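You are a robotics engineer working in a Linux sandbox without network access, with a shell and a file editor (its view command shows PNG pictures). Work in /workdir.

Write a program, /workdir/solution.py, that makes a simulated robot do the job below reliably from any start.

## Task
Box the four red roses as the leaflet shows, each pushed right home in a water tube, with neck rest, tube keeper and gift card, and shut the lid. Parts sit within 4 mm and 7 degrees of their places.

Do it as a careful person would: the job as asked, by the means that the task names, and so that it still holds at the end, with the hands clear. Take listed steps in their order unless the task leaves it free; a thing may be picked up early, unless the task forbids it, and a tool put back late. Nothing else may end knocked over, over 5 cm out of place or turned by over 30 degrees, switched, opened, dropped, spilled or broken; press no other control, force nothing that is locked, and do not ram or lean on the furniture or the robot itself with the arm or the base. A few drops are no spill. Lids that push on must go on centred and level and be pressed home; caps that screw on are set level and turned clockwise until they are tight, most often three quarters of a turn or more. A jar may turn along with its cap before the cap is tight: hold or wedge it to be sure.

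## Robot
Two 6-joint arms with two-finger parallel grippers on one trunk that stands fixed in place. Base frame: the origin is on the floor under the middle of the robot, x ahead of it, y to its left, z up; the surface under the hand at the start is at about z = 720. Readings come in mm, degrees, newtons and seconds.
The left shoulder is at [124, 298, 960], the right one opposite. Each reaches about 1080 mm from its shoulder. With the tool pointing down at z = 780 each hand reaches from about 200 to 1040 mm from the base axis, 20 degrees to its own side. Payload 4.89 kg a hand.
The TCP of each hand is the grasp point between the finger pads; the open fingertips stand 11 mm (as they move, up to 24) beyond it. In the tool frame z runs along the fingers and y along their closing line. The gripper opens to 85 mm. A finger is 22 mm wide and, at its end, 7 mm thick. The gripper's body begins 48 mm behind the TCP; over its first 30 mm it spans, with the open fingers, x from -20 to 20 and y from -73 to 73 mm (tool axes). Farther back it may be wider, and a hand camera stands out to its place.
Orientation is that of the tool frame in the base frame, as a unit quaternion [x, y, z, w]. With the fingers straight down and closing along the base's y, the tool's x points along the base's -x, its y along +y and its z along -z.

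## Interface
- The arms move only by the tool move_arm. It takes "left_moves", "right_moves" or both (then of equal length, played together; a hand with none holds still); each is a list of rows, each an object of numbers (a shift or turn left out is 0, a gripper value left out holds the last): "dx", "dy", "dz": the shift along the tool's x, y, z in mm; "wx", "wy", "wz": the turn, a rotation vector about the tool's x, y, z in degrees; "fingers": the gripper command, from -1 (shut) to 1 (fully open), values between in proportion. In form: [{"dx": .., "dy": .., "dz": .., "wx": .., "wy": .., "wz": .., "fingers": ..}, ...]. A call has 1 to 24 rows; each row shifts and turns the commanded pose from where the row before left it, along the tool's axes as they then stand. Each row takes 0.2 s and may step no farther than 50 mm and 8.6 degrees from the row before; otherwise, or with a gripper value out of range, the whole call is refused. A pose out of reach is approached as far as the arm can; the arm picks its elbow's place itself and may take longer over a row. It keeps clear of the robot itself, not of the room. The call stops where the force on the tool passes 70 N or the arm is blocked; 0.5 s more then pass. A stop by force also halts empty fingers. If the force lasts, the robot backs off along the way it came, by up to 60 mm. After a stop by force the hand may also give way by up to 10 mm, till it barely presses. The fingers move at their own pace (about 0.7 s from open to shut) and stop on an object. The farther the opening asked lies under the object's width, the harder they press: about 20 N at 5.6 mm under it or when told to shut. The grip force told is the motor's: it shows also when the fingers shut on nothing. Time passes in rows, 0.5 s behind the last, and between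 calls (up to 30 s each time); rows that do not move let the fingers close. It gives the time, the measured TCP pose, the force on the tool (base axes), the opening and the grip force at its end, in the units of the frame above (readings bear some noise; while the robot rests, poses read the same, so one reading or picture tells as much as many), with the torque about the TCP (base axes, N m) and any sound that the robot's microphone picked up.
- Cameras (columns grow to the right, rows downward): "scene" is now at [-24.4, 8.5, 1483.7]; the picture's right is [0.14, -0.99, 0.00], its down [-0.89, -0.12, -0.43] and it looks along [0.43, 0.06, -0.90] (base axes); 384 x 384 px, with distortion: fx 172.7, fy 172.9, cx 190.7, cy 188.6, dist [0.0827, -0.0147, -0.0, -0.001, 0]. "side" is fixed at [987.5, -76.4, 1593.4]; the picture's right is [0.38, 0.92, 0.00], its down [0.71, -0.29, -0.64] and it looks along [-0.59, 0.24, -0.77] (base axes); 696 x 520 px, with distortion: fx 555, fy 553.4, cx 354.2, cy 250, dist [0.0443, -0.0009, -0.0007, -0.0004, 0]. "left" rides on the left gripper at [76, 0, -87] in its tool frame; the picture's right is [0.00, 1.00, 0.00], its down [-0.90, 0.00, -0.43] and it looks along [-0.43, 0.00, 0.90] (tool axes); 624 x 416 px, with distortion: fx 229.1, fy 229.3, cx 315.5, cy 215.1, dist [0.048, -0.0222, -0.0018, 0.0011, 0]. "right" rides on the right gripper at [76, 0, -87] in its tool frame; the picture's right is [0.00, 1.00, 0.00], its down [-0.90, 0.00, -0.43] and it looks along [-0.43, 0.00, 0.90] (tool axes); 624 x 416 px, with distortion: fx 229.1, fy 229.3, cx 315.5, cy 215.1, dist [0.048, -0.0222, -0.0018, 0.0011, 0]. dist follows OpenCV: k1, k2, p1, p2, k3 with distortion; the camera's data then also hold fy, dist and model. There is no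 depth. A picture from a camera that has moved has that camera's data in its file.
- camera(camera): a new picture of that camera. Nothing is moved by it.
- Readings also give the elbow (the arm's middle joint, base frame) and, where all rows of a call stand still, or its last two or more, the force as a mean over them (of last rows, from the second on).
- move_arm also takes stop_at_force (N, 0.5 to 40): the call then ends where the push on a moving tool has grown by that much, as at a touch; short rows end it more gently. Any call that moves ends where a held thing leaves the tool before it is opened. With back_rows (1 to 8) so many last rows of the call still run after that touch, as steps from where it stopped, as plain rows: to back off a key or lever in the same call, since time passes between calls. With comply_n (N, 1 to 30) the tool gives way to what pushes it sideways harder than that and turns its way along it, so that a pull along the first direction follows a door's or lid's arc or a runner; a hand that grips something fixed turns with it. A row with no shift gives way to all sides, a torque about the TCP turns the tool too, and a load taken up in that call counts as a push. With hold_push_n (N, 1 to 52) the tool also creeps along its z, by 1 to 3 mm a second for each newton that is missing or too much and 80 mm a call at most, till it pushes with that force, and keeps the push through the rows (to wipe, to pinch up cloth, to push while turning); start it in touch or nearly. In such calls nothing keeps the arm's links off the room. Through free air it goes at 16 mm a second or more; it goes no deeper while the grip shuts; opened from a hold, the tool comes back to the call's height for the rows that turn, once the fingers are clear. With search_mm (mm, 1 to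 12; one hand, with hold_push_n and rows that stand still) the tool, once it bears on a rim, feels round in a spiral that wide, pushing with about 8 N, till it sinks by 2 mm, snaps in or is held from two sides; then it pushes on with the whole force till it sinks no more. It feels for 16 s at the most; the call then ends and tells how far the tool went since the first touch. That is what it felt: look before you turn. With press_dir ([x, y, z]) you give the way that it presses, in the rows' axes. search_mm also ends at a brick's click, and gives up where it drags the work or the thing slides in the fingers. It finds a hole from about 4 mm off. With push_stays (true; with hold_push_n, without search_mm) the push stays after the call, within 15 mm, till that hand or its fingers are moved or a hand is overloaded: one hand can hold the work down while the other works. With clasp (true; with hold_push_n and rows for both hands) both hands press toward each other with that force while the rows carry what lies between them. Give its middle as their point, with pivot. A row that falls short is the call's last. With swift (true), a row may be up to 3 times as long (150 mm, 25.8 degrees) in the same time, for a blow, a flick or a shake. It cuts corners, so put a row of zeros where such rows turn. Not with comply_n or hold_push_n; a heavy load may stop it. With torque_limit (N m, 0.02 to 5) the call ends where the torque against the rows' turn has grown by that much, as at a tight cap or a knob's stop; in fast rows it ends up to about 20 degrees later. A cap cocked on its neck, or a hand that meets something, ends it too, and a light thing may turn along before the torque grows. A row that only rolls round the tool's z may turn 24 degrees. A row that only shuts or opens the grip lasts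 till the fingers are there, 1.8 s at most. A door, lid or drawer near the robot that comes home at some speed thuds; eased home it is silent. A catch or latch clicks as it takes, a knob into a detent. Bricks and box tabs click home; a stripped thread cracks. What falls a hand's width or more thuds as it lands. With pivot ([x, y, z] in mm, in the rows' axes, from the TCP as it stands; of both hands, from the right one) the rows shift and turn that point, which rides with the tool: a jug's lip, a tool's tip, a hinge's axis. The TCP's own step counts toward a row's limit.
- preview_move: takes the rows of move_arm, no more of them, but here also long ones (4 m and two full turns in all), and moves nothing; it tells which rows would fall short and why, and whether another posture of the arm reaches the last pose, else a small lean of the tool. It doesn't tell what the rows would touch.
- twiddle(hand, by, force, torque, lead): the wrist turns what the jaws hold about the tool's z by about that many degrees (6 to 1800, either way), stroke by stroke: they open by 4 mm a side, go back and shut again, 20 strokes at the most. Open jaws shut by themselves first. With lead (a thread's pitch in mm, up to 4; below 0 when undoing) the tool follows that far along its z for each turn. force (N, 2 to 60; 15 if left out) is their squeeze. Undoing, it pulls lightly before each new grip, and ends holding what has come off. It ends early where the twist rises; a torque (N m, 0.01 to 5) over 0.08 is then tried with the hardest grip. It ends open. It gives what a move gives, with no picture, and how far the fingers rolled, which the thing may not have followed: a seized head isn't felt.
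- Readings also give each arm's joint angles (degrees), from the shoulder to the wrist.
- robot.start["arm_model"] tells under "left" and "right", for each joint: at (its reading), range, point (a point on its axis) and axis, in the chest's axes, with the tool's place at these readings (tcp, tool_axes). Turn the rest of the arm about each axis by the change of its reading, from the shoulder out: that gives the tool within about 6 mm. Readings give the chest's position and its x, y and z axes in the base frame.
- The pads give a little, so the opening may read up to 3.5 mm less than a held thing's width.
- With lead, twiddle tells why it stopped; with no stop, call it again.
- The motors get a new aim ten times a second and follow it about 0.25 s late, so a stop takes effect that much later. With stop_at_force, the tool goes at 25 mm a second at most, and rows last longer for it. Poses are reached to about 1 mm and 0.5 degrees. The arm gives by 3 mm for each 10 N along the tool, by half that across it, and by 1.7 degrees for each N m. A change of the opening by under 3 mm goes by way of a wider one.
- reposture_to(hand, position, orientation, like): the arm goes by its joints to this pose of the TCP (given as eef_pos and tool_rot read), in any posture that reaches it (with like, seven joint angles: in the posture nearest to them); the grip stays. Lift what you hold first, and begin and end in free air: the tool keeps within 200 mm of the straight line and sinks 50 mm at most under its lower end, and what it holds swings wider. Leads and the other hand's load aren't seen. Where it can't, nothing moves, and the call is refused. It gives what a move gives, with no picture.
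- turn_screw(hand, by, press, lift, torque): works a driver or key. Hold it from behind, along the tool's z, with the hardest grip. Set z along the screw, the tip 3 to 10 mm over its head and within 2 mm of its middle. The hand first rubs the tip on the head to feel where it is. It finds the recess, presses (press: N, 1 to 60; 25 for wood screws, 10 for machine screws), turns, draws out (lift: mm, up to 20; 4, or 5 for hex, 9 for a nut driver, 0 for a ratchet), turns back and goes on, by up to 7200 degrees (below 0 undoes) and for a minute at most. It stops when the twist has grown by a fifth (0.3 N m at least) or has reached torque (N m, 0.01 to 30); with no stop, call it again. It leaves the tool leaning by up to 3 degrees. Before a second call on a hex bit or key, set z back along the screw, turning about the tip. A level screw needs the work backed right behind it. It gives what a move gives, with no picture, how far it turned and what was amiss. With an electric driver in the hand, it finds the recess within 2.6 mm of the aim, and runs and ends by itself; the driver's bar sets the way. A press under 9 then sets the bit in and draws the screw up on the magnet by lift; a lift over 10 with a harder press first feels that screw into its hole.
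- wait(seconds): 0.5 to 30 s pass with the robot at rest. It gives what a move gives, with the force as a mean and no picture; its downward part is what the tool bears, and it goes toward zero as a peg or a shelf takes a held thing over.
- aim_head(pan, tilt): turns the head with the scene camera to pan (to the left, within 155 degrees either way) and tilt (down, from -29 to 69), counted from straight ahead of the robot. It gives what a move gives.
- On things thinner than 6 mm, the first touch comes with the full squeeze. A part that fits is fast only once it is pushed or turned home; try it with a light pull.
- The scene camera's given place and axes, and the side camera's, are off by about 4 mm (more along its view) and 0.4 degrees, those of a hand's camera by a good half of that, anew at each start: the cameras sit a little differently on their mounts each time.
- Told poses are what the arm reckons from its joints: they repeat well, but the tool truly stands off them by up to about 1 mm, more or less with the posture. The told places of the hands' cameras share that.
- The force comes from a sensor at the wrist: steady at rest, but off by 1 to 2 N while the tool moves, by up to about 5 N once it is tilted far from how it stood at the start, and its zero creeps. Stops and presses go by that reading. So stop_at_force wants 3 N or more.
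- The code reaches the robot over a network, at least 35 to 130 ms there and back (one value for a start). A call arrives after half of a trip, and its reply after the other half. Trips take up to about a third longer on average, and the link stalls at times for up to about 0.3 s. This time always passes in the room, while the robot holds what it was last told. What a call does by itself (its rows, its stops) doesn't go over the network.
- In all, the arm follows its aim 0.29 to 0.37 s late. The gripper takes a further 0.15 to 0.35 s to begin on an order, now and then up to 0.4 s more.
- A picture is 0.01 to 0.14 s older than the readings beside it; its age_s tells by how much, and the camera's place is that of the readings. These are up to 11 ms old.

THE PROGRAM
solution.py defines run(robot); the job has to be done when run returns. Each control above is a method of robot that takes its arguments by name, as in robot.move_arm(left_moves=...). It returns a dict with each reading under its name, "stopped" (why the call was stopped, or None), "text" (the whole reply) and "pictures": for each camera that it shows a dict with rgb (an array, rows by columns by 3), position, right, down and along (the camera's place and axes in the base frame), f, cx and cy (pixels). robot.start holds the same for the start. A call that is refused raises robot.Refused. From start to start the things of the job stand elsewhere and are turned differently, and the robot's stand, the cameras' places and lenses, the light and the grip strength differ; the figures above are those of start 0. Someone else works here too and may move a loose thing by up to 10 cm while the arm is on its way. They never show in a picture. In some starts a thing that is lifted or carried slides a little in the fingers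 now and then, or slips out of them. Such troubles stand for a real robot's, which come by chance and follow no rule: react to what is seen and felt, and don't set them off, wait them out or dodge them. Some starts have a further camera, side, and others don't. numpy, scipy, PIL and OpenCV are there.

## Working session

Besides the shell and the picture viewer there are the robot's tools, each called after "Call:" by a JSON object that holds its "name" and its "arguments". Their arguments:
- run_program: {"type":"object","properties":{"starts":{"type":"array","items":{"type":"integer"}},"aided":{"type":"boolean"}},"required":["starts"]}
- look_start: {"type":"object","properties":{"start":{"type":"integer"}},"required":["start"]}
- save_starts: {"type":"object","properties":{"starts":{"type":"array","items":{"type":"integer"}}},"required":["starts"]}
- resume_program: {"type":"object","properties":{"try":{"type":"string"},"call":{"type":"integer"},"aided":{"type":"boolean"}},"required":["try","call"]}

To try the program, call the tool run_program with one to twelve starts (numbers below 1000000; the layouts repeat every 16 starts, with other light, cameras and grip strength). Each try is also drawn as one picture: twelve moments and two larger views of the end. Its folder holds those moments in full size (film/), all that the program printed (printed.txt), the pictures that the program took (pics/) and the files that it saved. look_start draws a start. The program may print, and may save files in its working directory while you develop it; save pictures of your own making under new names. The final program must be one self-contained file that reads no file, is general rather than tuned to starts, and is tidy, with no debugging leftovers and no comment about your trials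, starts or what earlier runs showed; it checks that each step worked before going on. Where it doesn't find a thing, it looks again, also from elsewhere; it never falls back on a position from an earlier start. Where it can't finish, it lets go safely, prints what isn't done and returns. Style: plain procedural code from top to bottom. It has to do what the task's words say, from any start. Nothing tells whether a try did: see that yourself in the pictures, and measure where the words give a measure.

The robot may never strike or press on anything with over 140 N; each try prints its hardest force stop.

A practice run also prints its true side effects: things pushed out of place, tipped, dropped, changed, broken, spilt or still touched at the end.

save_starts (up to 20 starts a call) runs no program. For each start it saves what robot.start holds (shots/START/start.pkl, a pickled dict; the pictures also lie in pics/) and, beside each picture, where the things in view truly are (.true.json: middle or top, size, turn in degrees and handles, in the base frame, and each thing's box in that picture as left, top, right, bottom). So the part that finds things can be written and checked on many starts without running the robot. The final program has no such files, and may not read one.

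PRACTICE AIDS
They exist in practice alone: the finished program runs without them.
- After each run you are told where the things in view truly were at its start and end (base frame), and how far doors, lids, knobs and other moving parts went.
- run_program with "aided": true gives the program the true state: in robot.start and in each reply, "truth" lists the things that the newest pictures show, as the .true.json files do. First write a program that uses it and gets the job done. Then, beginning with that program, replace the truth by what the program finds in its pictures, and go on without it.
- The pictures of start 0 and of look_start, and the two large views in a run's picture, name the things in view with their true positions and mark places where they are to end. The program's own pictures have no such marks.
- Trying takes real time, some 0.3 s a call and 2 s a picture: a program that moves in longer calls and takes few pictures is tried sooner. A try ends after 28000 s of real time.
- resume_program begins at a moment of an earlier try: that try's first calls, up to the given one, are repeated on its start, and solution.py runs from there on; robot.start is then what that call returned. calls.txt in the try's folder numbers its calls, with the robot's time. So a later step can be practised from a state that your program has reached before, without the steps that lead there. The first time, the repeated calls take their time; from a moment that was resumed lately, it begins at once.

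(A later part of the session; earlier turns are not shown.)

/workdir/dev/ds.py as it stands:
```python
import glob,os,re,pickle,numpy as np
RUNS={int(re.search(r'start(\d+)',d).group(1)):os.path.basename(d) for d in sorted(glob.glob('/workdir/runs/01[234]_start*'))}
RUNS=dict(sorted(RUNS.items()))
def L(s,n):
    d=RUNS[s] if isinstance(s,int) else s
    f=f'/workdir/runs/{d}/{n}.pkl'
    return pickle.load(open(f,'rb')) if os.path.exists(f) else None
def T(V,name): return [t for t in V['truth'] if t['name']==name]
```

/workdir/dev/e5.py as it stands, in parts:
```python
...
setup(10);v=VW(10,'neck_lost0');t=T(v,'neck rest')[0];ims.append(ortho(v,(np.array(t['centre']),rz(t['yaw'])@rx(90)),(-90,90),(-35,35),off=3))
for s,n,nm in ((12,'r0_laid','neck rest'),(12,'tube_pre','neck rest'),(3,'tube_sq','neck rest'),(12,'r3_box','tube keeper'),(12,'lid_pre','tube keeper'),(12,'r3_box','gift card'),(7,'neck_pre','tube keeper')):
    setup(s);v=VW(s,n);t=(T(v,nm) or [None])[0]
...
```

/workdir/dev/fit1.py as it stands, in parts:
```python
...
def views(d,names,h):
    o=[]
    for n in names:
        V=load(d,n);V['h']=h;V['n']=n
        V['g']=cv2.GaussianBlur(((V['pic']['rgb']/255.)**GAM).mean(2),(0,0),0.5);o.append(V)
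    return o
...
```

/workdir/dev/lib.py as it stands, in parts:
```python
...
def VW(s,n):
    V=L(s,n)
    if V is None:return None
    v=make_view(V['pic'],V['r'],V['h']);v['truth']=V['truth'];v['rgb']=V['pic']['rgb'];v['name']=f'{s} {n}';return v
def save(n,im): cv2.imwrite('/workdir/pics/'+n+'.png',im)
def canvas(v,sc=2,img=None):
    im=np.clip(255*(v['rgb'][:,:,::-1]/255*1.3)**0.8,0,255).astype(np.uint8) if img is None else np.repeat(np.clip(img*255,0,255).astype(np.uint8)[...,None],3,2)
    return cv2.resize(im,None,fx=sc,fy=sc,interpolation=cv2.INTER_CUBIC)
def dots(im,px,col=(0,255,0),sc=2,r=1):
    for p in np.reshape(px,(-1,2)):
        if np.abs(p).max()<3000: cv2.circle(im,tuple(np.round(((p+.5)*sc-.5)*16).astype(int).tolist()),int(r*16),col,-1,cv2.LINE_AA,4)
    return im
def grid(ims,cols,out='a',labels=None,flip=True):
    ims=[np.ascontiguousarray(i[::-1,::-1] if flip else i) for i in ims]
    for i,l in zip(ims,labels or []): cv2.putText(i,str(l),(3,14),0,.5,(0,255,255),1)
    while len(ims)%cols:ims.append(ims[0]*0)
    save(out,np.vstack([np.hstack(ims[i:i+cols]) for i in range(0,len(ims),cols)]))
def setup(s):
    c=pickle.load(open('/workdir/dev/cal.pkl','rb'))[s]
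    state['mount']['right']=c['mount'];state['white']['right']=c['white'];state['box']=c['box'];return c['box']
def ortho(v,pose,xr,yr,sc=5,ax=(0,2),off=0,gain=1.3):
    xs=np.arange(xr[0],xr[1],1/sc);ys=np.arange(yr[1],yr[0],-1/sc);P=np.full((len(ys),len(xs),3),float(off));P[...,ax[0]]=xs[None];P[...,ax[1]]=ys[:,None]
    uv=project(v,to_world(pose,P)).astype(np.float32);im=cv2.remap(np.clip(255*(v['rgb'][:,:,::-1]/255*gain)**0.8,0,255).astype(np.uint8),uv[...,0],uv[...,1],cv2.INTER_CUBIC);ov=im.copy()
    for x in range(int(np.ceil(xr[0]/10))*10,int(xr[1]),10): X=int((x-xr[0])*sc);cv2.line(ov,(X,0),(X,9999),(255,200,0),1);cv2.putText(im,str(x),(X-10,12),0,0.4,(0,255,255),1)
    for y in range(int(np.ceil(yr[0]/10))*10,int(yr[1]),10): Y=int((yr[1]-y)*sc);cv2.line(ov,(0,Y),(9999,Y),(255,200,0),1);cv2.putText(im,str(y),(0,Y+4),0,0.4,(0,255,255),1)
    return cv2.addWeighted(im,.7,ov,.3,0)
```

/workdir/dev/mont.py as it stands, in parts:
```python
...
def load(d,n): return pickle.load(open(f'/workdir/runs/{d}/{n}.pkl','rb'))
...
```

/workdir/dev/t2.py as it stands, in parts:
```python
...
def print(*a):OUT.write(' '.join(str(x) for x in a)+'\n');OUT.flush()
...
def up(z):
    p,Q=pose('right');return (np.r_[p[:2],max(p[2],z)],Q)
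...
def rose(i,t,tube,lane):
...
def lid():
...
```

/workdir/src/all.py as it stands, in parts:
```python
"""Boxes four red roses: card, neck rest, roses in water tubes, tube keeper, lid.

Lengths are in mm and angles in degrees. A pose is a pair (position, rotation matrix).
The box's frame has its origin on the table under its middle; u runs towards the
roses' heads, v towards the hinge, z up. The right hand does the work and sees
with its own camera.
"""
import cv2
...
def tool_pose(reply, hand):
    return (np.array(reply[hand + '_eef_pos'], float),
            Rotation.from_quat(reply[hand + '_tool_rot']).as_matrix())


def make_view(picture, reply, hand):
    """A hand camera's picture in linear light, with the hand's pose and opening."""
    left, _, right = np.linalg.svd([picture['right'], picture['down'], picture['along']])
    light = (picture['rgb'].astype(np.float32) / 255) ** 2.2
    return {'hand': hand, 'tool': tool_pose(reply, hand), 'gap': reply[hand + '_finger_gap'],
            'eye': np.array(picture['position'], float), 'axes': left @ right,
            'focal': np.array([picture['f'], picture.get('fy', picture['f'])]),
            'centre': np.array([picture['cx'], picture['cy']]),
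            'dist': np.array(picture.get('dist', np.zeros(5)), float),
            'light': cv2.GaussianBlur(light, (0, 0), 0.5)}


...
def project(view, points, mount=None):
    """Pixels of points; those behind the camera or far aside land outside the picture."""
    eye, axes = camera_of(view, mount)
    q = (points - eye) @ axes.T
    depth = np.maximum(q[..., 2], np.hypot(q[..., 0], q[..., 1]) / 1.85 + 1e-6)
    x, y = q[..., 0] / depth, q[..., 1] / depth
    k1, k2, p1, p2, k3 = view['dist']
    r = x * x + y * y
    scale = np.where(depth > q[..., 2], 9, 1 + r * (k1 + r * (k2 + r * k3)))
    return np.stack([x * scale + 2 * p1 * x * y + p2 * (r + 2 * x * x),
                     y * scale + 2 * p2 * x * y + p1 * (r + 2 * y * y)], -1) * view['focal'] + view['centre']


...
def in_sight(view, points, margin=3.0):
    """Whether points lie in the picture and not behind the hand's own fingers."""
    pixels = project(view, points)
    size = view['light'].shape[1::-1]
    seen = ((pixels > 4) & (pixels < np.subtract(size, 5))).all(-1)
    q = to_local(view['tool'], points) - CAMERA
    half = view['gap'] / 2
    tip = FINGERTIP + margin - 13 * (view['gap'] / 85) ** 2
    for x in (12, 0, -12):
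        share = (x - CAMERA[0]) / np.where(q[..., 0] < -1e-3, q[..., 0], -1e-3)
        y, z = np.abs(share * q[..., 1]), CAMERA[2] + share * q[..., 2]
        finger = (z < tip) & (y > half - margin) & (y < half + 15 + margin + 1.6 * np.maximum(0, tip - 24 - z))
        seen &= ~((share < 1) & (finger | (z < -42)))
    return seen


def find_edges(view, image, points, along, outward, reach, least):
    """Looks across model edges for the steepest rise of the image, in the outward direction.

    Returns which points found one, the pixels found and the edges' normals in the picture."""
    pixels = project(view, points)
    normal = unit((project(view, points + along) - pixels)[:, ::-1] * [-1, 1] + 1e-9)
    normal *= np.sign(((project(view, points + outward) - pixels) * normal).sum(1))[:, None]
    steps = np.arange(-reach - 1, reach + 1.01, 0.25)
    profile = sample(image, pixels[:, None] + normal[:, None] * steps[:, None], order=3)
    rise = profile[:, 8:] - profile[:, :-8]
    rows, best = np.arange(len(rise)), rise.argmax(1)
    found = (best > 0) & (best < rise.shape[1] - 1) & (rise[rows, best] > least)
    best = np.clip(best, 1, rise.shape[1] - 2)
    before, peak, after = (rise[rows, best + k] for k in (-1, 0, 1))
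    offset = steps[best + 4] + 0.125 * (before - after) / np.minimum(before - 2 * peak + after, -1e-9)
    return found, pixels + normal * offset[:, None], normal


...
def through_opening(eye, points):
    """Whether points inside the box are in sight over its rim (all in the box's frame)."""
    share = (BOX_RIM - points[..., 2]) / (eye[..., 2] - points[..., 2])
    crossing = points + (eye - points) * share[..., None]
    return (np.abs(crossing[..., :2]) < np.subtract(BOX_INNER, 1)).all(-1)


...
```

```bash
cd /workdir/src && cat > a_base.py <<'E'
"""Boxes four red roses: card, neck rest, roses in water tubes, tube keeper, lid.

Lengths are in mm and angles in degrees. A pose is a pair (position, rotation matrix).
The box's frame has its origin on the table under its middle; u runs towards the
roses' heads, v towards the hinge, z up. The right hand does the work and sees
with its own camera.
"""
import cv2
import numpy as np
from scipy.ndimage import map_coordinates
from scipy.optimize import least_squares
from scipy.spatial import ConvexHull
from scipy.spatial.transform import Rotation

TABLE = 720.0
UP = np.array([0.0, 0.0, 1.0])
DOWN = np.diag([-1.0, 1.0, -1.0])
CAMERA = np.array([76.0, 0.0, -87.0])
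FINGERTIP = 24.0

BOX_OUTER = (183.0, 83.9)
BOX_INNER = (180.0, 80.9)
BOX_FLOOR, BOX_RIM = 4.2, 64.0
LANES = (51.0, 17.0, -17.0, -51.0)
LONG, SHORT = 334.0, 264.0
ROSE_LENGTHS = (SHORT, LONG, SHORT, LONG)
HEAD_INSET, HEAD_RADIUS, STEM_RADIUS = 26.0, 23.0, 2.95
TUBE_MOUTH, TUBE_END = 64.5, -12.5

state = {}


# ---------------------------------------------------------------- geometry

def turn(vector):
    return Rotation.from_rotvec(vector, degrees=True).as_matrix()


def rx(angle):
    return turn([angle, 0, 0])


def ry(angle):
    return turn([0, angle, 0])


def rz(angle):
    return turn([0, 0, angle])


def unit(vector):
    return vector / np.linalg.norm(vector, axis=-1, keepdims=True)


def distance(first, second):
    return np.linalg.norm(np.subtract(first, second), axis=-1)


def heading(vector):
    return np.degrees(np.arctan2(vector[1], vector[0]))


def angle_between(first, second):
    return np.degrees(Rotation.from_matrix(first.T @ second).magnitude())


def on_table(x, y, yaw):
    return np.array([x, y, TABLE]), rz(yaw)


def to_world(pose, points):
    return np.asarray(points, float) @ pose[1].T + pose[0]


def to_local(pose, points):
    return (np.asarray(points, float) - pose[0]) @ pose[1]


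def compose(frame, pose):
    return to_world(frame, pose[0]), frame[1] @ pose[1]


def inverse(pose):
    return -pose[0] @ pose[1], pose[1].T


def moved(pose, change, axes=np.eye(3)):
    """The pose shifted, and turned about its origin, by a six-vector along the given axes."""
    return pose[0] + axes @ change[:3], turn(axes @ change[3:]) @ pose[1]


# ---------------------------------------------------------------- pictures

def tool_pose(reply, hand):
    return (np.array(reply[hand + '_eef_pos'], float),
            Rotation.from_quat(reply[hand + '_tool_rot']).as_matrix())


def make_view(picture, reply, hand):
    """A hand camera's picture in linear light, with the hand's pose and opening."""
    tool = tool_pose(reply, hand)
    if hand not in state['mount']:
        axes = Rotation.from_matrix(np.c_[picture['right'], picture['down'], picture['along']]).as_matrix()
        state['mount'][hand] = compose(inverse(tool), (picture['position'], axes))
    light = cv2.GaussianBlur((picture['rgb'].astype(np.float32) / 255) ** 2.2, (0, 0), 0.6)
    state['white'].setdefault(hand, np.full(3, np.percentile(light, 98)))
    return {'hand': hand, 'tool': tool, 'gap': reply[hand + '_finger_gap'], 'light': light,
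            'focal': np.array([picture['f'], picture.get('fy', picture['f'])]),
            'centre': np.array([picture['cx'], picture['cy']]),
            'dist': np.array(picture.get('dist', np.zeros(5)), float)}


def camera_of(view):
    return compose(view['tool'], state['mount'][view['hand']])


def project(view, points):
    """Pixels of points; those behind the camera or far aside land outside the picture."""
    q = to_local(camera_of(view), points)
    depth = np.maximum(q[..., 2], np.hypot(q[..., 0], q[..., 1]) / 1.85 + 1e-6)
    x, y = q[..., 0] / depth, q[..., 1] / depth
    k1, k2, p1, p2, k3 = view['dist']
    r = x * x + y * y
    scale = np.where(depth > q[..., 2], 9, 1 + r * (k1 + r * (k2 + r * k3)))
    return np.stack([x * scale + 2 * p1 * x * y + p2 * (r + 2 * x * x),
                     y * scale + 2 * p2 * x * y + p1 * (r + 2 * y * y)], -1) * view['focal'] + view['centre']


def at_height(view, pixels, z):
    """Where the rays through pixels come down to the height z."""
    (fx, fy), (cx, cy) = view['focal'], view['centre']
    flat = cv2.undistortPoints(np.asarray(pixels, float).reshape(-1, 1, 2),
                               np.array([[fx, 0, cx], [0, fy, cy], [0, 0, 1]]), view['dist'])[:, 0]
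    eye, axes = camera_of(view)
    way = np.c_[flat, np.ones(len(flat))] @ axes.T
    return eye + way * ((z - eye[2]) / np.minimum(way[:, 2], -1e-3))[:, None]


def sample(image, pixels, order=1):
    return map_coordinates(image, [pixels[..., 1], pixels[..., 0]], order=order, mode='nearest')


def in_sight(view, points, margin=2.0):
    """Whether points lie in the picture and not behind the hand's own fingers."""
    pixels = project(view, points)
    seen = ((pixels > 4) & (pixels < np.subtract(view['light'].shape[1::-1], 5))).all(-1)
    eye = state['mount'][view['hand']][0]
    way = to_local(view['tool'], points) - eye
    half = view['gap'] / 2
    tip = FINGERTIP - 1 + margin - 12 * (view['gap'] / 85) ** 2
    for x in (11, 0, -11):
        share = (x - eye[0]) / np.minimum(way[..., 0], -1e-3)
        y, z = np.abs(eye[1] + share * way[..., 1]), eye[2] + share * way[..., 2]
        finger = (z < tip) & (y > half - margin) & (y < half + 15 + margin + 1.6 * np.maximum(0, tip - 24 - z))
        seen &= ~((share < 1) & (finger | (z < -48)))
    return seen


def cue(view, name):
    """A picture that is high where the named colour or quality shows."""
    light = view['light'] / state['white'][view['hand']]
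    if name == 'bright':
        return light.mean(2)
    if name == 'warm':
        return 4 * (light[..., 0] - light[..., 2])
    if name not in view:
        red, green, blue = np.log(light + 0.006).transpose(2, 0, 1)
        rg, gb = red - green, green - blue
        view[name] = np.clip({
            'red': lambda: (rg - 0.5) / 1.2,
            'yellow': lambda: np.minimum((gb - rg) / 0.75, (rg + 0.1) / 0.25),
            'stem': lambda: np.minimum((gb - 0.26) / 0.7, (0.25 - rg) / 0.5),
            'tube': lambda: (0.05 - rg - 0.4 * gb) / 0.5,
            'white': lambda: np.minimum(1.15 - (np.abs(rg) + np.abs(gb)) / 0.4, (np.exp(green) - 0.08) / 0.25),
        }[name](), 0, 1)
    return view[name]


def find_edges(view, image, points, along, outward, reach, least):
    """Looks across model edges for the steepest rise of the image, in the outward direction.

    Returns which points found one, the pixels found and the edges' normals in the picture."""
    pixels = project(view, points)
    normal = unit((project(view, points + along) - pixels)[:, ::-1] * [-1, 1] + 1e-9)
    normal *= np.sign(((project(view, points + outward) - pixels) * normal).sum(1))[:, None]
    steps = np.arange(-reach - 1, reach + 1.01, 0.25)
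    profile = sample(image, pixels[:, None] + normal[:, None] * steps[:, None], order=3)
    rise = profile[:, 8:] - profile[:, :-8]
    rows, best = np.arange(len(rise)), rise.argmax(1)
    found = (best > 0) & (best < rise.shape[1] - 1) & (rise[rows, best] > least)
    best = np.clip(best, 1, rise.shape[1] - 2)
    before, peak, after = (rise[rows, best + k] for k in (-1, 0, 1))
    offset = steps[best + 4] + 0.125 * (before - after) / np.minimum(before - 2 * peak + after, -1e-9)
    return found, pixels + normal * offset[:, None], normal


def fit_edges(edges_of, pose_of, slack, reaches):
    """Finds the change, within about its slack, that lays model edges on those in the pictures.

    edges_of(pose) lists (view, image, least rise, held, points, along, outward): edges in the frame of
    the pose or, if held, of the tool. Returns the pose and the share of the edges in sight that agree."""
    slack = np.array(slack, float)
    free = slack > 0
    change = np.zeros(len(slack))
    for reach in reaches:
        pose, matches, expected = pose_of(change), [], 0
        for view, image, least, held, points, along, outward in edges_of(pose):
            frame = view['tool'] if held else pose
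            world = to_world(frame, points)
            seen = np.full(len(points), True) if held else in_sight(view, world, min(2.0, view['gap'] / 2 - 6))
            found, pixels, normal = find_edges(view, image, world, along @ frame[1].T, outward @ frame[1].T,
                                               reach, least)
            found &= seen
            expected += seen.sum()
            matches.append((view, held, points[found], pixels[found], normal[found]))

        def misses(values):
            change[free] = values
            trial = pose_of(change)
            across = [((project(view, to_world(view['tool'] if held else trial, points)) - pixels) * normal).sum(1)
                      for view, held, points, pixels, normal in matches]
            return np.concatenate(across)

        def costs(values):
            miss, scale = misses(values), reach / 5
            return np.r_[np.sign(miss) * scale * np.sqrt(np.log1p((miss / scale) ** 2)), values / slack[free]]

        rest = misses(least_squares(costs, change[free], x_scale=slack[free], xtol=1e-3, ftol=1e-4).x)
    return pose_of(change), (np.abs(rest) < 1.5).sum() / max(expected, 20)
E
cat > b_box.py <<'E'


# ---------------------------------------------------------------- seeing the box

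def through_opening(eye, points):
    """Whether points inside the box are in sight over its rim (all in the box's frame)."""
    share = (BOX_RIM - points[..., 2]) / (eye[..., 2] - points[..., 2])
    crossing = points + (eye - points) * share[..., None]
    return (np.abs(crossing[..., :2]) < np.subtract(BOX_INNER, 1)).all(-1)


def joined(edges):
    return [np.concatenate([np.broadcast_to(edge[k], np.shape(edge[0])) for edge in edges]) for k in range(3)]


def box_edges(view, box):
    """The dark walls' edges against the light floor, and the rim's against the warm table."""
    eye = to_local(box, camera_of(view)[0])
    floors, rims = [], []
    for axis, side in ((0, 1), (0, -1), (1, 1), (1, -1)):
        out, along = side * np.eye(3)[axis], np.eye(3)[1 - axis]
        run = np.arange(-BOX_INNER[1 - axis] + 4, BOX_INNER[1 - axis] - 3, 4.0)[:, None] * along
        floor = run + out * BOX_INNER[axis] + UP * BOX_FLOOR
        bare = (floor[:, 0] > 24) | ((np.abs(floor[:, 0] + 42) < 44) & (floor[:, 1] > 0))
        floors.append((floor[bare & through_opening(eye, floor)], along, -out))
        rim = run + out * (BOX_OUTER[axis] - 0.4) + UP * BOX_RIM
        rims.append((rim[np.full(len(rim), eye @ out < BOX_OUTER[axis] - 1 and out[1] < 1)], along, out))
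    return [(view, cue(view, 'bright'), 0.04, False, *joined(floors)),
            (view, cue(view, 'warm'), 0.04, False, *joined(rims))]


def pad_edges(view):
    """The outline of the finger pads, at an opening of about 20 mm."""
    edges = []
    for side in (1, -1):
        corner = np.array([-9.8, side * (view['gap'] / 2 - 0.1), 21.9])
        edges += [(corner + np.linspace((2, 0, 0), (18, 0, 0), 7), (1, 0, 0), (0, -side, 1)),
                  (corner + np.linspace((0, 0, -3), (0, 0, -18), 7), (0, 0, 1), (-1, -side, 0)),
                  (corner + np.linspace((19.6, side * 1.5, 0), (19.6, side * 5, 0), 12), (0, 1, 0), (0, 0, 1))]
    return [(view, cue(view, 'bright'), 0.12, True, *joined(edges))]


def fit_box(views, box, slack=10.0, reaches=(7, 4, 2.5)):
    return fit_edges(lambda pose: [edges for view in views for edges in box_edges(view, pose)],
                     lambda change: moved(box, change), [slack, slack, 0, 0, 0, slack / 2], reaches)


def fit_mount(views, box):
    """Finds how the camera sits on its hand, along with the box, from views with the hand turned apart."""
    hand = views[0]['hand']
    mount = state['mount'][hand]

    def pose_of(change):
        state['mount'][hand] = moved(mount, change[6:])
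        return moved(box, change[:6])

    return fit_edges(lambda pose: [edges for view in views for edges in box_edges(view, pose) + pad_edges(view)],
                     pose_of, [20, 20, 0, 0, 0, 10, 8, 8, 8, 1, 1, 1], (14, 9, 5, 3, 2))


def search_box(view, xs, ys, yaws):
    """The pose among those given where a light floor within dark walls best explains the picture."""
    level = np.log(np.clip(cv2.GaussianBlur(cue(view, 'bright'), (0, 0), 1.5), 0.03, 0.5))
    us, vs = np.arange(-160, 170, 25.0), np.arange(-60, 61, 30.0)
    walls = [(u, side * BOX_INNER[1], z) for u in us for side in (1, -1) for z in (15, 55)]
    walls += [(side * BOX_INNER[0], v, z) for v in vs for side in (1, -1) for z in (15, 35, 55)]
    floor = [(u, v, BOX_FLOOR) for u in np.r_[us, 170] for v in (-72, -34, 0, 34, 72)]
    points = np.array(walls + floor)
    dark = np.arange(len(points)) < len(walls)
    shifts = np.array([(x, y, 0) for x in xs for y in ys], float)
    best = (-np.inf, None)
    for yaw in yaws:
        box = on_table(0, 0, yaw)
        world = to_world(box, points) + shifts[:, None]
        eyes = to_local(box, camera_of(view)[0] - shifts)[:, None]
        seen = in_sight(view, world) & (dark | through_opening(eyes, points))
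        value = sample(level, project(view, world), order=0)
        light, shade = (((value * kind).sum(1) + 15 * doubt) / (kind.sum(1) + 15)
                        for kind, doubt in ((seen & ~dark, -3.5), (seen & dark, -0.7)))
        score = light - shade
        if score.max() > best[0]:
            best = (score.max(), on_table(*shifts[score.argmax(), :2], yaw))
    return best[1]


def balance_white(view, box):
    """Takes the box's light floor as white."""
    pixels = project(view, to_world(box, [(u, v, BOX_FLOOR) for u in range(30, 150, 10) for v in range(-40, 50, 10)]))
    state['white'][view['hand']] = np.median([sample(view['light'][..., k], pixels) for k in range(3)], 1)
E
cat > c_parts.py <<'E'


# ---------------------------------------------------------------- seeing the parts

def make_shape(colour, pieces):
    """A shape of one colour from convex pieces: points on its edges, with the two faces at each."""
    points, along, faces, hulls = [], [], [], []
    for corners in pieces:
        hull = ConvexHull(corners)
        hulls.append(hull.equations)
        for face, others in enumerate(hull.neighbors):
            for k, other in enumerate(others):
                normals = hull.equations[[face, other], :3]
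                if other > face and normals[0] @ normals[1] < 0.9999:
                    a, b = hull.points[np.delete(hull.simplices[face], k)]
                    count = int(max(distance(a, b) / 3, min(distance(a, b), 4), 1))
                    points += [a + (b - a) * (n + 0.5) / count for n in range(count)]
                    along += [unit(b - a)] * count
                    faces += [normals] * count
    return {'colour': colour, 'points': np.array(points), 'along': np.array(along), 'faces': np.array(faces),
            'hulls': hulls}


def slab(outline, thickness):
    return [(x, y, z) for x, z in outline for y in (-thickness / 2, thickness / 2)]


def bar(left, right, bottom, top, thickness=6.0):
    return slab([(x, z) for x in (left, right) for z in (bottom, top)], thickness)


def rod(*rings):
    """A round piece along x, from rings (x, radius)."""
    return [(x, r * np.cos(a), r * np.sin(a)) for x, r in rings for a in np.arange(20) * np.pi / 10]


def teeth():
    """The stretches between the lanes, each with whether a lane bounds it on the left and right."""
    ends = [-80.0, *sorted(LANES), 80.0]
    return [(a, b, a > -80, b < 80) for a, b in zip(ends, ends[1:])]


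CARD = {'name': 'gift card', 'length': 80.0, 'thickness': 2.0, 'height': 54.0, 'lean': 9.0,
        **make_shape('white', [bar(-40, 40, -27, 27, 2.0)])}
NECK_REST = {'name': 'neck rest', 'length': 160.0, 'thickness': 6.0, 'height': 38.0, 'lean': 0.0, 'slot': 11.8,
             **make_shape('yellow', [bar(-80, 80, -19, 4.5)] + [
                 slab([corner for z, inset in ((3, 3.6), (9, 3.6), (19, 10))
                       for corner in ((a + inset * left, z), (b - inset * right, z))], 6.0)
                 for a, b, left, right in teeth()])}
KEEPER = {'name': 'tube keeper', 'length': 160.0, 'thickness': 6.0, 'height': 54.0, 'lean': 0.0, 'slot': -145.0,
          **make_shape('red', [bar(-80, 80, 9.5, 27)] + [
              bar(a + 9 * left, b - 9 * right, -27, 11) for a, b, left, right in teeth()])}
# A rose's frame has its origin at the cut end and x towards the head; a tube's is that of the rose it holds.
STEM = make_shape('stem', [rod((0, STEM_RADIUS), (215, STEM_RADIUS))])
TUBE = make_shape('tube', [rod((TUBE_MOUTH - 13, 10.5), (TUBE_MOUTH, 10.5)),
                           rod((TUBE_END, 2), (TUBE_END + 2.5, 6), (TUBE_END + 8, 8.2), (TUBE_MOUTH - 12, 8.2))])


def outline_edges(view, shape, pose, keep):
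    """The shape's silhouette in a view; keep(points) picks the stretches to use."""
    points, faces = shape['points'], shape['faces']
    eye = to_local(pose, camera_of(view)[0])
    sight = unit(points - eye)
    facing = np.einsum('ij,ikj->ik', sight, faces) < 0
    use = (facing[:, 0] != facing[:, 1]) & (True if keep is None else keep(points))
    points, along, sight = points[use], shape['along'][use], sight[use]
    outward = unit(np.cross(along, sight))
    outward *= np.sign((outward * faces[use].sum(1)).sum(1))[:, None]
    way = points + outward * 0.004 * distance(points, eye)[:, None] - eye
    clear = np.full(len(points), True)
    for planes in shape['hulls']:
        rate = way @ planes[:, :3].T
        crossing = -(planes[:, :3] @ eye + planes[:, 3]) / (rate + 1e-12)
        clear &= np.where(rate < 0, crossing, -np.inf).max(1) > np.where(rate > 0, crossing, np.inf).min(1)
    return view, -cue(view, shape['colour']), 0.2, False, points[clear], along[clear], outward[clear]


def fit_shape(views, shape, pose, slack, reaches=(8, 5, 3), axes=np.eye(3), keep=None):
    return fit_edges(lambda trial: [outline_edges(view, shape, trial, keep) for view in views],
                     lambda change: moved(pose, change, axes), slack, reaches)


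def patches(view, colour, z, least, inside=False):
    """Patches of a colour on the work table, laid out at the height z, as (points, area), largest first."""
    count, labels = cv2.connectedComponents((cue(view, colour) > 0.5).astype(np.uint8))
    found = []
    for label in np.flatnonzero(np.bincount(labels.ravel())[1:] > 12) + 1:
        points = at_height(view, np.argwhere(labels == label)[:, ::-1], z)
        middle = points.mean(0)
        u, v, _ = to_local(state['box'], middle)
        area = cv2.contourArea(cv2.convexHull(points[:, :2].astype(np.float32)))
        in_box = abs(u) < BOX_OUTER[0] and abs(v) < BOX_OUTER[1]
        if middle[0] > 140 and abs(u) < 520 and v < 170 and least < area < 30000 and (inside or not in_box):
            found.append((points, area))
    return sorted(found, key=lambda patch: -patch[1])


def long_axis(points):
    """Heading of a patch's long side, pointing to the robot's right."""
    way = np.linalg.eigh(np.cov(points[:, :2].T))[1][:, 1]
    return heading(way * -np.sign(way[1]))


def above_holder(part):
    """Picks the edges of a standing part that its holder leaves bare."""
    return lambda points: (points[:, 2] > 16 - part['height'] / 2) | (np.abs(points[:, 0]) > part['length'] * 0.4)


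def find_standing(view, part):
    """A flat part that stands in its holder, as (pose, agreement)."""
    z = TABLE + 6 + part['height'] / 2
    best = (None, 0.0)
    for points, _ in patches(view, part['colour'], z + 4, part['length'] * 4)[:5]:
        for yaw in long_axis(points) + np.array([0, -12, 12]):
            guess = (np.r_[points[:, :2].mean(0), z], rz(yaw) @ rx(part['lean']))
            fit = fit_shape([view], part, guess, [20, 20, 0, 0, 0, 20], (10, 6, 4, 2.5), keep=above_holder(part))
            best = max(best, fit, key=lambda result: result[1])
            if best[1] > 0.8:
                return best
    return best


def bare_stem(points):
    return (points[:, 0] < 96) | ((points[:, 0] > 165) & (points[:, 0] < 212))


def lying_rose(tip, yaw, length):
    return np.r_[tip[:2], TABLE + 3], rz(yaw) @ ry(-np.degrees(20 / (length - HEAD_INSET)))


def find_roses(view):
    """Roses that lie on the table, each as {'pose', 'length'}: red heads with a stem that leads away."""
    green = cv2.dilate(np.maximum(cue(view, 'stem'), cue(view, 'tube')), np.ones((2, 2)))
    ways = np.array([rz(yaw)[:, 0] for yaw in np.arange(-180, 180, 0.5)])
    reach = np.arange(40, 330, 4.0)
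    roses = []
    for points, area in patches(view, 'red', TABLE + HEAD_RADIUS, 700):
        count = max(1, round(area / 2400))
        flat = points[:, :2].astype(np.float32)
        for head in cv2.kmeans(flat, count, None, (cv2.TERM_CRITERIA_MAX_ITER, 20, 0), 3, cv2.KMEANS_PP_CENTERS)[2]:
            asides = np.arange(-8, 9, 2.0)[:, None, None] * np.cross(UP, ways)
            lines = (np.r_[head, TABLE + HEAD_RADIUS] + asides[:, :, None] - ways[:, None] * reach[:, None]
                     - UP * np.minimum(reach / 13.5, 20)[:, None])
            value = sample(green, project(view, lines), order=0)
            score = value[..., reach < 235].mean(-1)
            best = np.unravel_index(score.argmax(), score.shape)
            if score[best] < 0.4:
                continue
            beyond = value[best][(reach > 265) & (reach < 300)].mean()
            length = LONG if beyond > 0.25 else SHORT
            tip = lines[best][0] - ways[best[1]] * (length - HEAD_INSET - reach[0])
            pose, agreement = fit_shape([view], STEM, lying_rose(tip, heading(ways[best[1]]), length),
                                        [10, 10, 0, 0, 0, 3], (6, 4, 2.5), keep=bare_stem)
            if agreement > 0.4 and all(distance(pose[0], rose['pose'][0]) > 15 for rose in roses):
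                roses.append({'pose': pose, 'length': length})
    return roses


def standing_tube(mouth):
    return np.asarray(mouth, float) - UP * TUBE_MOUTH, ry(-90)


def tube_top(points):
    return points[:, 0] > TUBE_MOUTH - 40


def find_tubes(views):
    """Poses of the upright tubes that the first view shows, fitted to all views."""
    view, tubes = views[0], []
    eye = camera_of(view)[0]
    for points, _ in patches(view, 'tube', TABLE + 83, 200):
        away = unit(points.mean(0) - eye)[:2] @ (points - eye)[:, :2].T
        for mouth in (points[away > away.max() - 21].mean(0), points.mean(0)):
            pose, _ = fit_shape([view], TUBE, standing_tube(mouth), [10, 10, 0, 0, 0, 0], (6, 4), keep=tube_top)
            pose, agreement = fit_shape(views, TUBE, pose, [10, 10, 10, 0, 0, 0], (6, 4, 2.5), keep=tube_top)
            if agreement > 0.5 and all(distance(pose[0], other[0]) > 15 for other in tubes):
                tubes.append(pose)
                break
    return tubes
E
cd ../dev; python - <<'E'
s=open('lib.py').read()
a=s.index('def setup(s)');b=s.index('def ortho')
s=s[:a]+'''def setup(s):
    c=pickle.load(open('/workdir/dev/cal.pkl','rb'))[s]
    state['mount']['right']=c['mount'];state['white']['right']=c['white'];state['box']=c['box'];return c['box']
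state.update(mount={},white={})
def tpose(t): return np.array(t['centre']),rz(t['yaw'])
def err(pose,t):
    d=pose[0]-t['centre'];return np.r_[d@rz(t['yaw']),(heading(pose[1][:,0])-t['yaw']+90)%180-90]
S15=[0,1,3,4,5,7,8,9,10,13,14,22]
def show(v,shape,pose,keep=None,sc=2,im=None):
    im=canvas(v,sc) if im is None else im;e=outline_edges(v,shape,pose,keep);W=to_world(pose,e[4]);f,px,_=find_edges(v,e[1],W,e[5]@pose[1].T,e[6]@pose[1].T,3,.2)
    dots(im,project(v,W),(255,0,255),sc,.8);dots(im,px[f],(255,255,0),sc,.8);return im
'''+s[b:]
open('lib.py','w').write(s)
E
cat > e1.py <<'E'
from lib import *
C={}
for s in RUNS:
    state.update(mount={},white={});r='015_start%d'%s if s in S15 else s
    v=VW(r,'sv_c');b=T(v,'long rose box')[0];t0=time.time()
    p=search_box(v,np.arange(300,680,12),np.arange(-200,240,12),np.arange(-105,-74,7.5));p,q1=fit_box([v],p)
    vs=[VW(r,n) for n in (['calC','calB','calD'] if s in S15 else ['cal0','cal1','cal2'][:2 if s==15 else 3]+['neck_done'])]
    balance_white(vs[0],p)
    if s in S15: vs.append(VW(r,'calA'))
    _pe=pad_edges;pad_edges=lambda v:_pe(v) if abs(v['gap']-20)<2 else []
    p,q=fit_mount(vs+[v],p);pad_edges=_pe;t1=time.time()-t0
    C[s]=dict(mount=state['mount']['right'],white=state['white']['right'],box=p)
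    print(s,'%.2f %.2f'%(q1,q),err(p,b)[[0,1,3]],state['mount']['right'][0]-CAMERA,'%.1fs'%t1,end=' | ')
    for n in ('card_over','neck_over','r0_box','r3_box','tube_over'):
        v=VW(s,n)
        if v is None or s in(9,10,15) and n[0]=='c':continue
        p2,q=fit_box([v],p,3,(5,3,2));print(n[:2],'%.2f'%q,np.round(err(p2,T(v,'long rose box')[0])[[0,1,3]],1),end=' ')
    print()
pickle.dump(C,open('cal.pkl','wb'))
E
python e1.py | sed 's/  */ /g'
```

```text
0 0.83 0.85 [-0.22 0.39 -0.21] [ 2.88 0.1 -2.32] 2.2s | ca 0.74 [-0.2 -0.4 -0.4] ne 0.99 [-0.3 0.1 -0.2] r0 0.72 [0.8 0.9 0.1] r3 0.93 [0.4 0.3 0.1] tu 0.76 [-0.3 0. -0.3] 
1 0.91 0.79 [ 0.19 -0.52 0.07] [-2.4 -0.17 3.06] 2.0s | ca 0.81 [ 0.6 -1.1 0.1] ne 0.81 [-0.5 -0.3 0.1] r0 0.61 [ 1.5 0. -0. ] r3 0.85 [1.1 0.4 0.4] tu 0.72 [0.3 0. 0.1] 
2 0.85 0.72 [-0.36 0.47 -0.19] [-0.58 -1.36 -2.83] 1.7s | ca 0.77 [ 0.8 0. -0.4] ne 0.73 [-0.2 0.4 -0.2] r0 0.72 [ 0.3 0.9 -0.1] r3 0.91 [0.3 1.3 0.1] tu 0.62 [-0.7 0.5 -0.1] 
3 0.95 0.85 [ 0.6 0.61 -0.18] [-1.2 2.75 2.49] 1.9s | ca 0.72 [-0.1 -0.1 -0.3] ne 0.89 [ 0.2 0.4 -0.3] r0 0.63 [ 0.7 -0.4 -0.5] r3 0.90 [ 1.3 0.4 -0. ] tu 0.67 [ 0.2 -0.4 -0.3] 
4 0.95 0.84 [0.29 0.17 0.3 ] [ 1.79 1.92 -3.84] 2.0s | ne 0.86 [-0. 0.3 0.2] r0 0.72 [0.8 1.2 0.4] r3 0.96 [-0.3 0.8 0.5] tu 0.67 [-0.7 0.7 0.3] 
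5 0.86 0.83 [-0.57 -0.85 0.79] [-0.73 1.06 -1.95] 1.7s | ca 0.73 [-2.1 -0.5 0.9] ne 0.97 [-1. -0.2 0.8] r0 0.65 [1. 1.3 0.9] r3 0.93 [-0. 0.9 1. ] tu 0.68 [-0.5 0.7 0.7] 
6 0.90 0.76 [-0.41 -0.17 0.31] [ 2.06 0.28 -0.29] 1.8s | ca 0.74 [-0.8 0. 0.3] ne 0.96 [-0.8 -0.5 0.2] r0 0.72 [0.6 0.4 0.2] r3 0.89 [-0.3 1. 0.7] tu 0.74 [-0.5 0.6 0.4] 
7 0.95 0.84 [-0.48 -0.32 0.1 ] [-3.16 -0.33 3.71] 1.7s | ca 0.76 [-0.9 -0.7 -0. ] ne 0.84 [-0.2 -0.2 0.1] r0 0.67 [0.3 0.3 0.2] r3 0.91 [-0.2 0. 0.5] tu 0.65 [-0.9 -0.1 0.1] 
8 0.99 0.80 [ 0.59 -0.76 0.03] [-2.73 -0.3 1.81] 1.7s | ca 0.74 [ 0.5 -0.9 0.1] ne 0.78 [ 0.2 -0.7 0. ] r0 0.68 [1.3 0.9 0.3] 
9 0.78 0.78 [ 0.99 -1.01 -0.47] [-1.05 0.91 -2.02] 1.8s | ne 0.81 [ 0.9 -1.2 -0.5] r0 0.66 [ 0.3 -0.8 -0.7] r3 0.91 [ 0.7 -0.2 -0.1] tu 0.65 [ 0.6 -0.8 -0.4] 
10 0.82 0.86 [ 0.58 -0.3 -0.03] [ 1.18 -0.26 -4.8 ] 1.8s | r0 0.73 [1. 1.1 0.2] r3 0.91 [0.2 1. 0.4] tu 0.80 [-0.1 0.3 -0. ] 
11 0.84 0.73 [-0.52 0.4 -0.14] [-1.58 2.43 1.62] 1.9s | ca 0.72 [-0.5 0.3 -0.1] ne 0.90 [-0.4 0.4 -0.1] r0 0.72 [0.6 0.8 0. ] r3 0.95 [0.5 0.8 0.1] tu 0.51 [ 0.2 0.4 -0. ] 
12 0.77 0.66 [-1.03 -0.77 -0.16] [ 1.4 0.89 -4.7 ] 1.9s | ca 0.77 [-0.4 -1.2 -0.2] ne 0.80 [-0.7 -0.8 -0.1] r0 0.67 [-0.5 -0.5 0. ] r3 0.89 [ 0. -0.4 0.2] tu 0.67 [-0.6 -1. -0. ] 
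13 0.89 0.85 [ 0.12 -1.43 0.42] [-1.96 -1.38 4.11] 1.7s | ca 0.74 [-0.7 -1.5 0.5] ne 0.86 [-0.3 -1.2 0.5] r0 0.67 [ 0.3 -1.6 0.2] r3 0.94 [ 0.4 -1. 0.3] tu 0.55 [-0.2 -0.6 0.3] 
14 0.78 0.85 [ 0.78 -0.73 0.09] [ 1.1 0.77 -6.62] 1.9s | ca 0.76 [ 0.5 -0.7 0. ] ne 0.92 [ 0.3 -0.7 0.1] r0 0.73 [ 0.6 -0.2 0.1] r3 0.95 [ 0.2 -0.1 0.4] tu 0.63 [-0.1 -0.2 0.1] 
15 0.77 0.57 [-2.3 -0.61 0.96] [ 2.85 -5.85 1.89] 2.0s | ne 0.53 [-2.6 -1.4 1.2] r0 0.06 [-1.2 -1.2 1.1] r3 0.92 [-2.1 -0.1 1.2] tu 0.30 [-2.3 0.7 0.4] 
16 0.74 0.71 [-0.2 -0.38 -0.29] [-0.68 -1.83 -3.93] 2.1s | ca 0.67 [ 0.1 -0.5 -0.4] ne 0.79 [ 0.1 -0.1 -0.3] r0 0.72 [ 0.4 -0. -0.1] r3 0.94 [ 0.6 -0.1 0. ] tu 0.67 [-0.1 -0.9 -0.3] 
17 0.82 0.71 [-0.29 -0.43 0.51] [ 0.63 2.36 -1.03] 1.8s | ca 0.74 [-1. -0.6 0.5] ne 0.89 [-0.5 -0.3 0.5] r0 0.62 [1.8 0.6 0.4] r3 0.87 [-0. 1. 1.1] tu 0.70 [-0.2 1.5 0.7] 
18 0.97 0.78 [-0.48 0.15 0.14] [-0.9 -2.18 2.4 ] 1.8s | ca 0.84 [-1.1 0.3 -0.2] ne 0.90 [-0.9 0.2 0. ] r0 0.69 [ 0.5 0.5 -0. ] r3 0.90 [-0.3 1.2 0.4] tu 0.42 [-0.1 3. -1. ] 
22 0.68 0.74 [-0.78 -0.03 -0. ] [-3.11 0.85 6.31] 2.0s | ca 0.73 [-1.1 -0.2 0. ] ne 0.80 [-1.2 -0.1 -0. ] r0 0.70 [-0.3 0.7 0.2] r3 0.95 [-0.3 -0.2 0.2] tu 0.83 [-1. -0.3 0. ] 
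```

```bash
cd /workdir/dev; sed -i 's/BOX_OUTER = (183.0, 83.9)/BOX_OUTER = (183.0, 84.0)/' ../src/a_base.py; sed -i 's/(BOX_OUTER\[axis\] - 0.4) + UP/BOX_OUTER[axis] + UP/' ../src/b_box.py; sed -i 's/^def save(n,im)/def R1(x): return " ".join("%.1f"%a for a in np.ravel(x))\ndef save(n,im)/' lib.py; python e1.py > e1.txt; cat > e9.py <<'E'
from lib import *
for s in S15:
    setup(s);r='015_start%d'%s;v=VW(r,'front');t0=time.time();print(s,end=' ')
    for part in (CARD,NECK_REST,KEEPER):
        p,q=find_standing(v,part);t=T(v,part['name']) or T(VW(r,'sv_c'),part['name'])
        print(part['name'][:4],'%.2f'%q,R1(err(p,t[0])[[0,1,3]]) if p else None,end=' | ')
    print('%.1fs'%(time.time()-t0),end=' ');t0=time.time()
    v=VW(r,'roses');rs=find_roses(v);tr=T(v,'long red rose')+T(v,'short red rose')
    for x in rs:
        c=to_world(x['pose'],[x['length']/2-1,0,0]);t=min(tr,key=lambda t:distance(t['centre'],c));print('[%s %d]'%(R1(np.r_[(c-t['centre'])[:2],heading(x['pose'][1][:,0])]),t['size'][2]-x['length']),end='')
    print(' %.1fs'%(time.time()-t0));t0=time.time()
    v=VW(r,'rack');ts=find_tubes([v,VW(r,'calB')]);tr=T(v,'water tube')
    for p in ts:
        c=to_world(p,[26,0,0]);t=min(tr,key=lambda t:distance(t['centre'],c));print('  [%s]'%R1(c-t['centre']),end='')
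    print(' %.1fs'%(time.time()-t0))
E
python e9.py
```

```text
0 gift 0.74 2.0 -0.1 0.2 | neck 0.85 -1.0 -2.3 0.4 | tube 0.86 0.6 0.4 -0.1 | 1.0s [0.6 -0.1 0.2 0][-33.6 -0.1 -0.1 -70][2.7 -0.6 0.2 0][1.5 -0.7 0.1 0] 0.7s
  [-2.8 0.4 -17.6]  [9.3 3.5 -24.6]  [2.8 1.6 -17.9]  [-0.0 0.8 -15.6] 0.4s
1 gift 0.90 1.2 -0.4 1.0 | neck 0.87 -1.0 -1.9 0.6 | tube 0.94 -0.1 -0.3 0.3 | 0.9s [1.8 -0.2 0.1 0][-0.8 -0.4 -0.1 0][7.3 -0.3 -0.0 0][2.1 -0.2 -0.1 0] 0.6s
  [-4.4 -0.3 -18.6]  [5.5 0.9 -17.3]  [-0.3 -0.1 -14.7]  [2.3 0.4 -16.3] 0.4s
3 gift 0.94 1.2 -0.6 1.6 | neck 0.99 -0.3 -0.5 0.2 | tube 0.95 -0.0 0.0 -0.0 | 0.7s [1.1 -0.8 -0.1 0][0.9 -0.7 -0.1 0][1.2 -0.8 -0.1 0][1.2 -0.7 -0.1 0] 0.5s
  [10.0 0.8 -13.8]  [7.4 0.5 -16.2]  [3.1 -0.1 -12.5]  [1.0 0.6 -12.1] 0.4s
4 gift 0.99 0.4 -0.2 1.6 | neck 0.94 0.4 -1.6 0.1 | tube 0.98 0.1 -0.7 -0.2 | 0.5s [0.7 -0.4 0.1 0][0.7 -0.4 0.2 0][0.4 -0.5 0.0 0][0.2 -0.2 0.2 0] 0.5s
  [-8.4 0.3 -14.1]  [-4.8 -0.2 -12.2]  [-2.2 0.4 -11.3] 0.3s
5 gift 0.94 0.8 -0.3 2.3 | neck 0.98 -1.2 -2.9 -0.2 | tube 1.00 -1.5 -1.6 -0.2 | 0.6s [0.2 0.4 0.4 0][1.4 0.3 0.6 0][0.3 0.1 0.4 0][1.2 0.2 0.4 0] 0.5s
  [7.0 1.5 -12.0]  [3.9 1.4 -13.6]  [-0.7 0.6 -12.7]  [1.3 0.5 -13.7] 0.4s
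7 gift 0.99 -0.2 -0.3 2.9 | neck 1.00 -1.1 -1.7 -0.1 | tube 0.92 -0.5 0.1 -0.5 | 0.5s [0.3 -0.9 0.1 0][0.6 -1.0 0.1 0][0.6 -1.0 0.1 0][1.2 -0.8 0.1 0] 0.6s
  [8.2 2.6 -21.4]  [-2.6 0.0 -16.5]  [2.6 0.5 -14.7]  [0.3 0.6 -14.0] 0.4s
8 gift 0.99 1.2 -1.5 2.0 | neck 0.98 -2.0 -3.6 -0.2 | tube 0.96 -1.1 -1.2 -0.1 | 0.7s [1.5 -0.1 0.3 0][-0.2 -0.0 0.1 0][0.1 -0.1 0.2 0][1.0 0.1 0.2 0] 0.5s
  [10.4 2.2 -18.7]  [6.7 1.2 -21.2]  [-0.7 -0.0 -3.7]  [2.6 0.8 -19.1] 0.4s
9 gift 0.96 1.3 -1.8 0.7 | neck 0.99 -1.0 -1.6 0.1 | tube 0.92 -0.2 -1.0 0.1 | 0.7s [1.7 -0.0 0.0 0][-0.1 -0.5 -0.1 0][0.5 -0.2 -0.1 0][0.0 -0.2 -0.1 0] 0.6s
  [6.1 -1.4 -15.4]  [-5.4 -1.0 -20.4]  [1.5 -0.8 -20.0]  [-1.6 -0.8 -18.7] 0.4s
10 gift 0.47 -108.8 363.1 -5.1 | neck 0.96 -1.2 -2.7 0.4 | tube 0.95 -0.8 -0.6 0.1 | 1.0s [1.0 -0.5 0.2 0][2.5 -0.4 0.2 0][1.1 -0.4 0.3 0][1.7 -0.4 0.2 0] 0.6s
  [-7.9 -0.0 -19.3]  [-3.6 -0.2 -16.9]  [3.4 0.9 -21.5]  [0.3 0.5 -15.8] 0.4s
13 gift 0.90 1.5 -2.0 3.5 | neck 0.90 -0.7 -3.4 -0.8 | tube 0.68 0.7 -2.7 -1.1 | 2.4s [0.3 0.7 0.3 0][-37.0 1.2 -0.1 -70][-36.9 0.4 0.1 -70][0.0 0.6 0.2 0] 0.6s
  [6.5 0.5 -12.9]  [7.2 0.9 -18.8]  [4.0 1.8 -19.6]  [0.4 1.7 -17.4] 0.5s
14 gift 0.78 -0.4 -2.9 0.5 | neck 0.96 -0.4 -3.3 -0.2 | tube 0.76 0.4 -1.5 -0.9 | 1.7s [0.3 -0.8 0.2 0][0.8 -0.6 0.0 0][0.1 -0.6 0.1 0][-0.3 -0.7 0.1 0] 0.7s
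  [-2.0 -0.8 -2.8]  [11.4 -0.5 -27.1]  [3.3 -0.3 -19.9]  [-0.5 0.1 -15.9] 0.4s
22 gift 0.69 -0.9 -1.8 0.6 | neck 0.79 -0.6 -4.1 -0.4 | tube 0.76 -0.8 -3.0 -0.6 | 2.2s [0.9 0.0 0.1 0][0.8 -0.5 -0.1 0][1.7 -0.2 0.0 0][0.7 -0.3 0.0 0] 0.6s
  [-8.0 0.5 -24.2]  [6.0 1.1 -24.2]  [-2.3 1.1 -20.6]  [1.3 0.9 -20.2] 0.4s
```

```bash
cd /workdir/dev; cat > e10.py <<'E'
from lib import *
ims=[]
for s in (22,10):
    setup(s);v=VW('015_start%d'%s,'front');im=None
    for part in (CARD,NECK_REST,KEEPER):
        t=(T(v,part['name']) or T(VW(s,'sv_c'),part['name']))[0];p=(np.array(t['centre']),rz(t['yaw'])@rx(part['lean']));im=show(v,part,p,above_holder(part),1.5,im)
    ims.append(im)
ims.append(canvas(v,1.5,cue(v,'white')))
setup(13);v=VW('015_start13','roses');ims.append(canvas(v,1.5,cue(v,'stem')))
setup(22);v=VW('015_start22','rack');im=None
for t in T(v,'water tube'): im=show(v,TUBE,standing_tube(np.add(t['centre'],[0,0,38.5])),tube_top,4,im)
ims.append(im[500:1124,700:1636]);ims.append(canvas(v,4,cue(v,'tube'))[500:1124,700:1636])
grid(ims,2)
E
python e10.py
```

```text
(no output)
```

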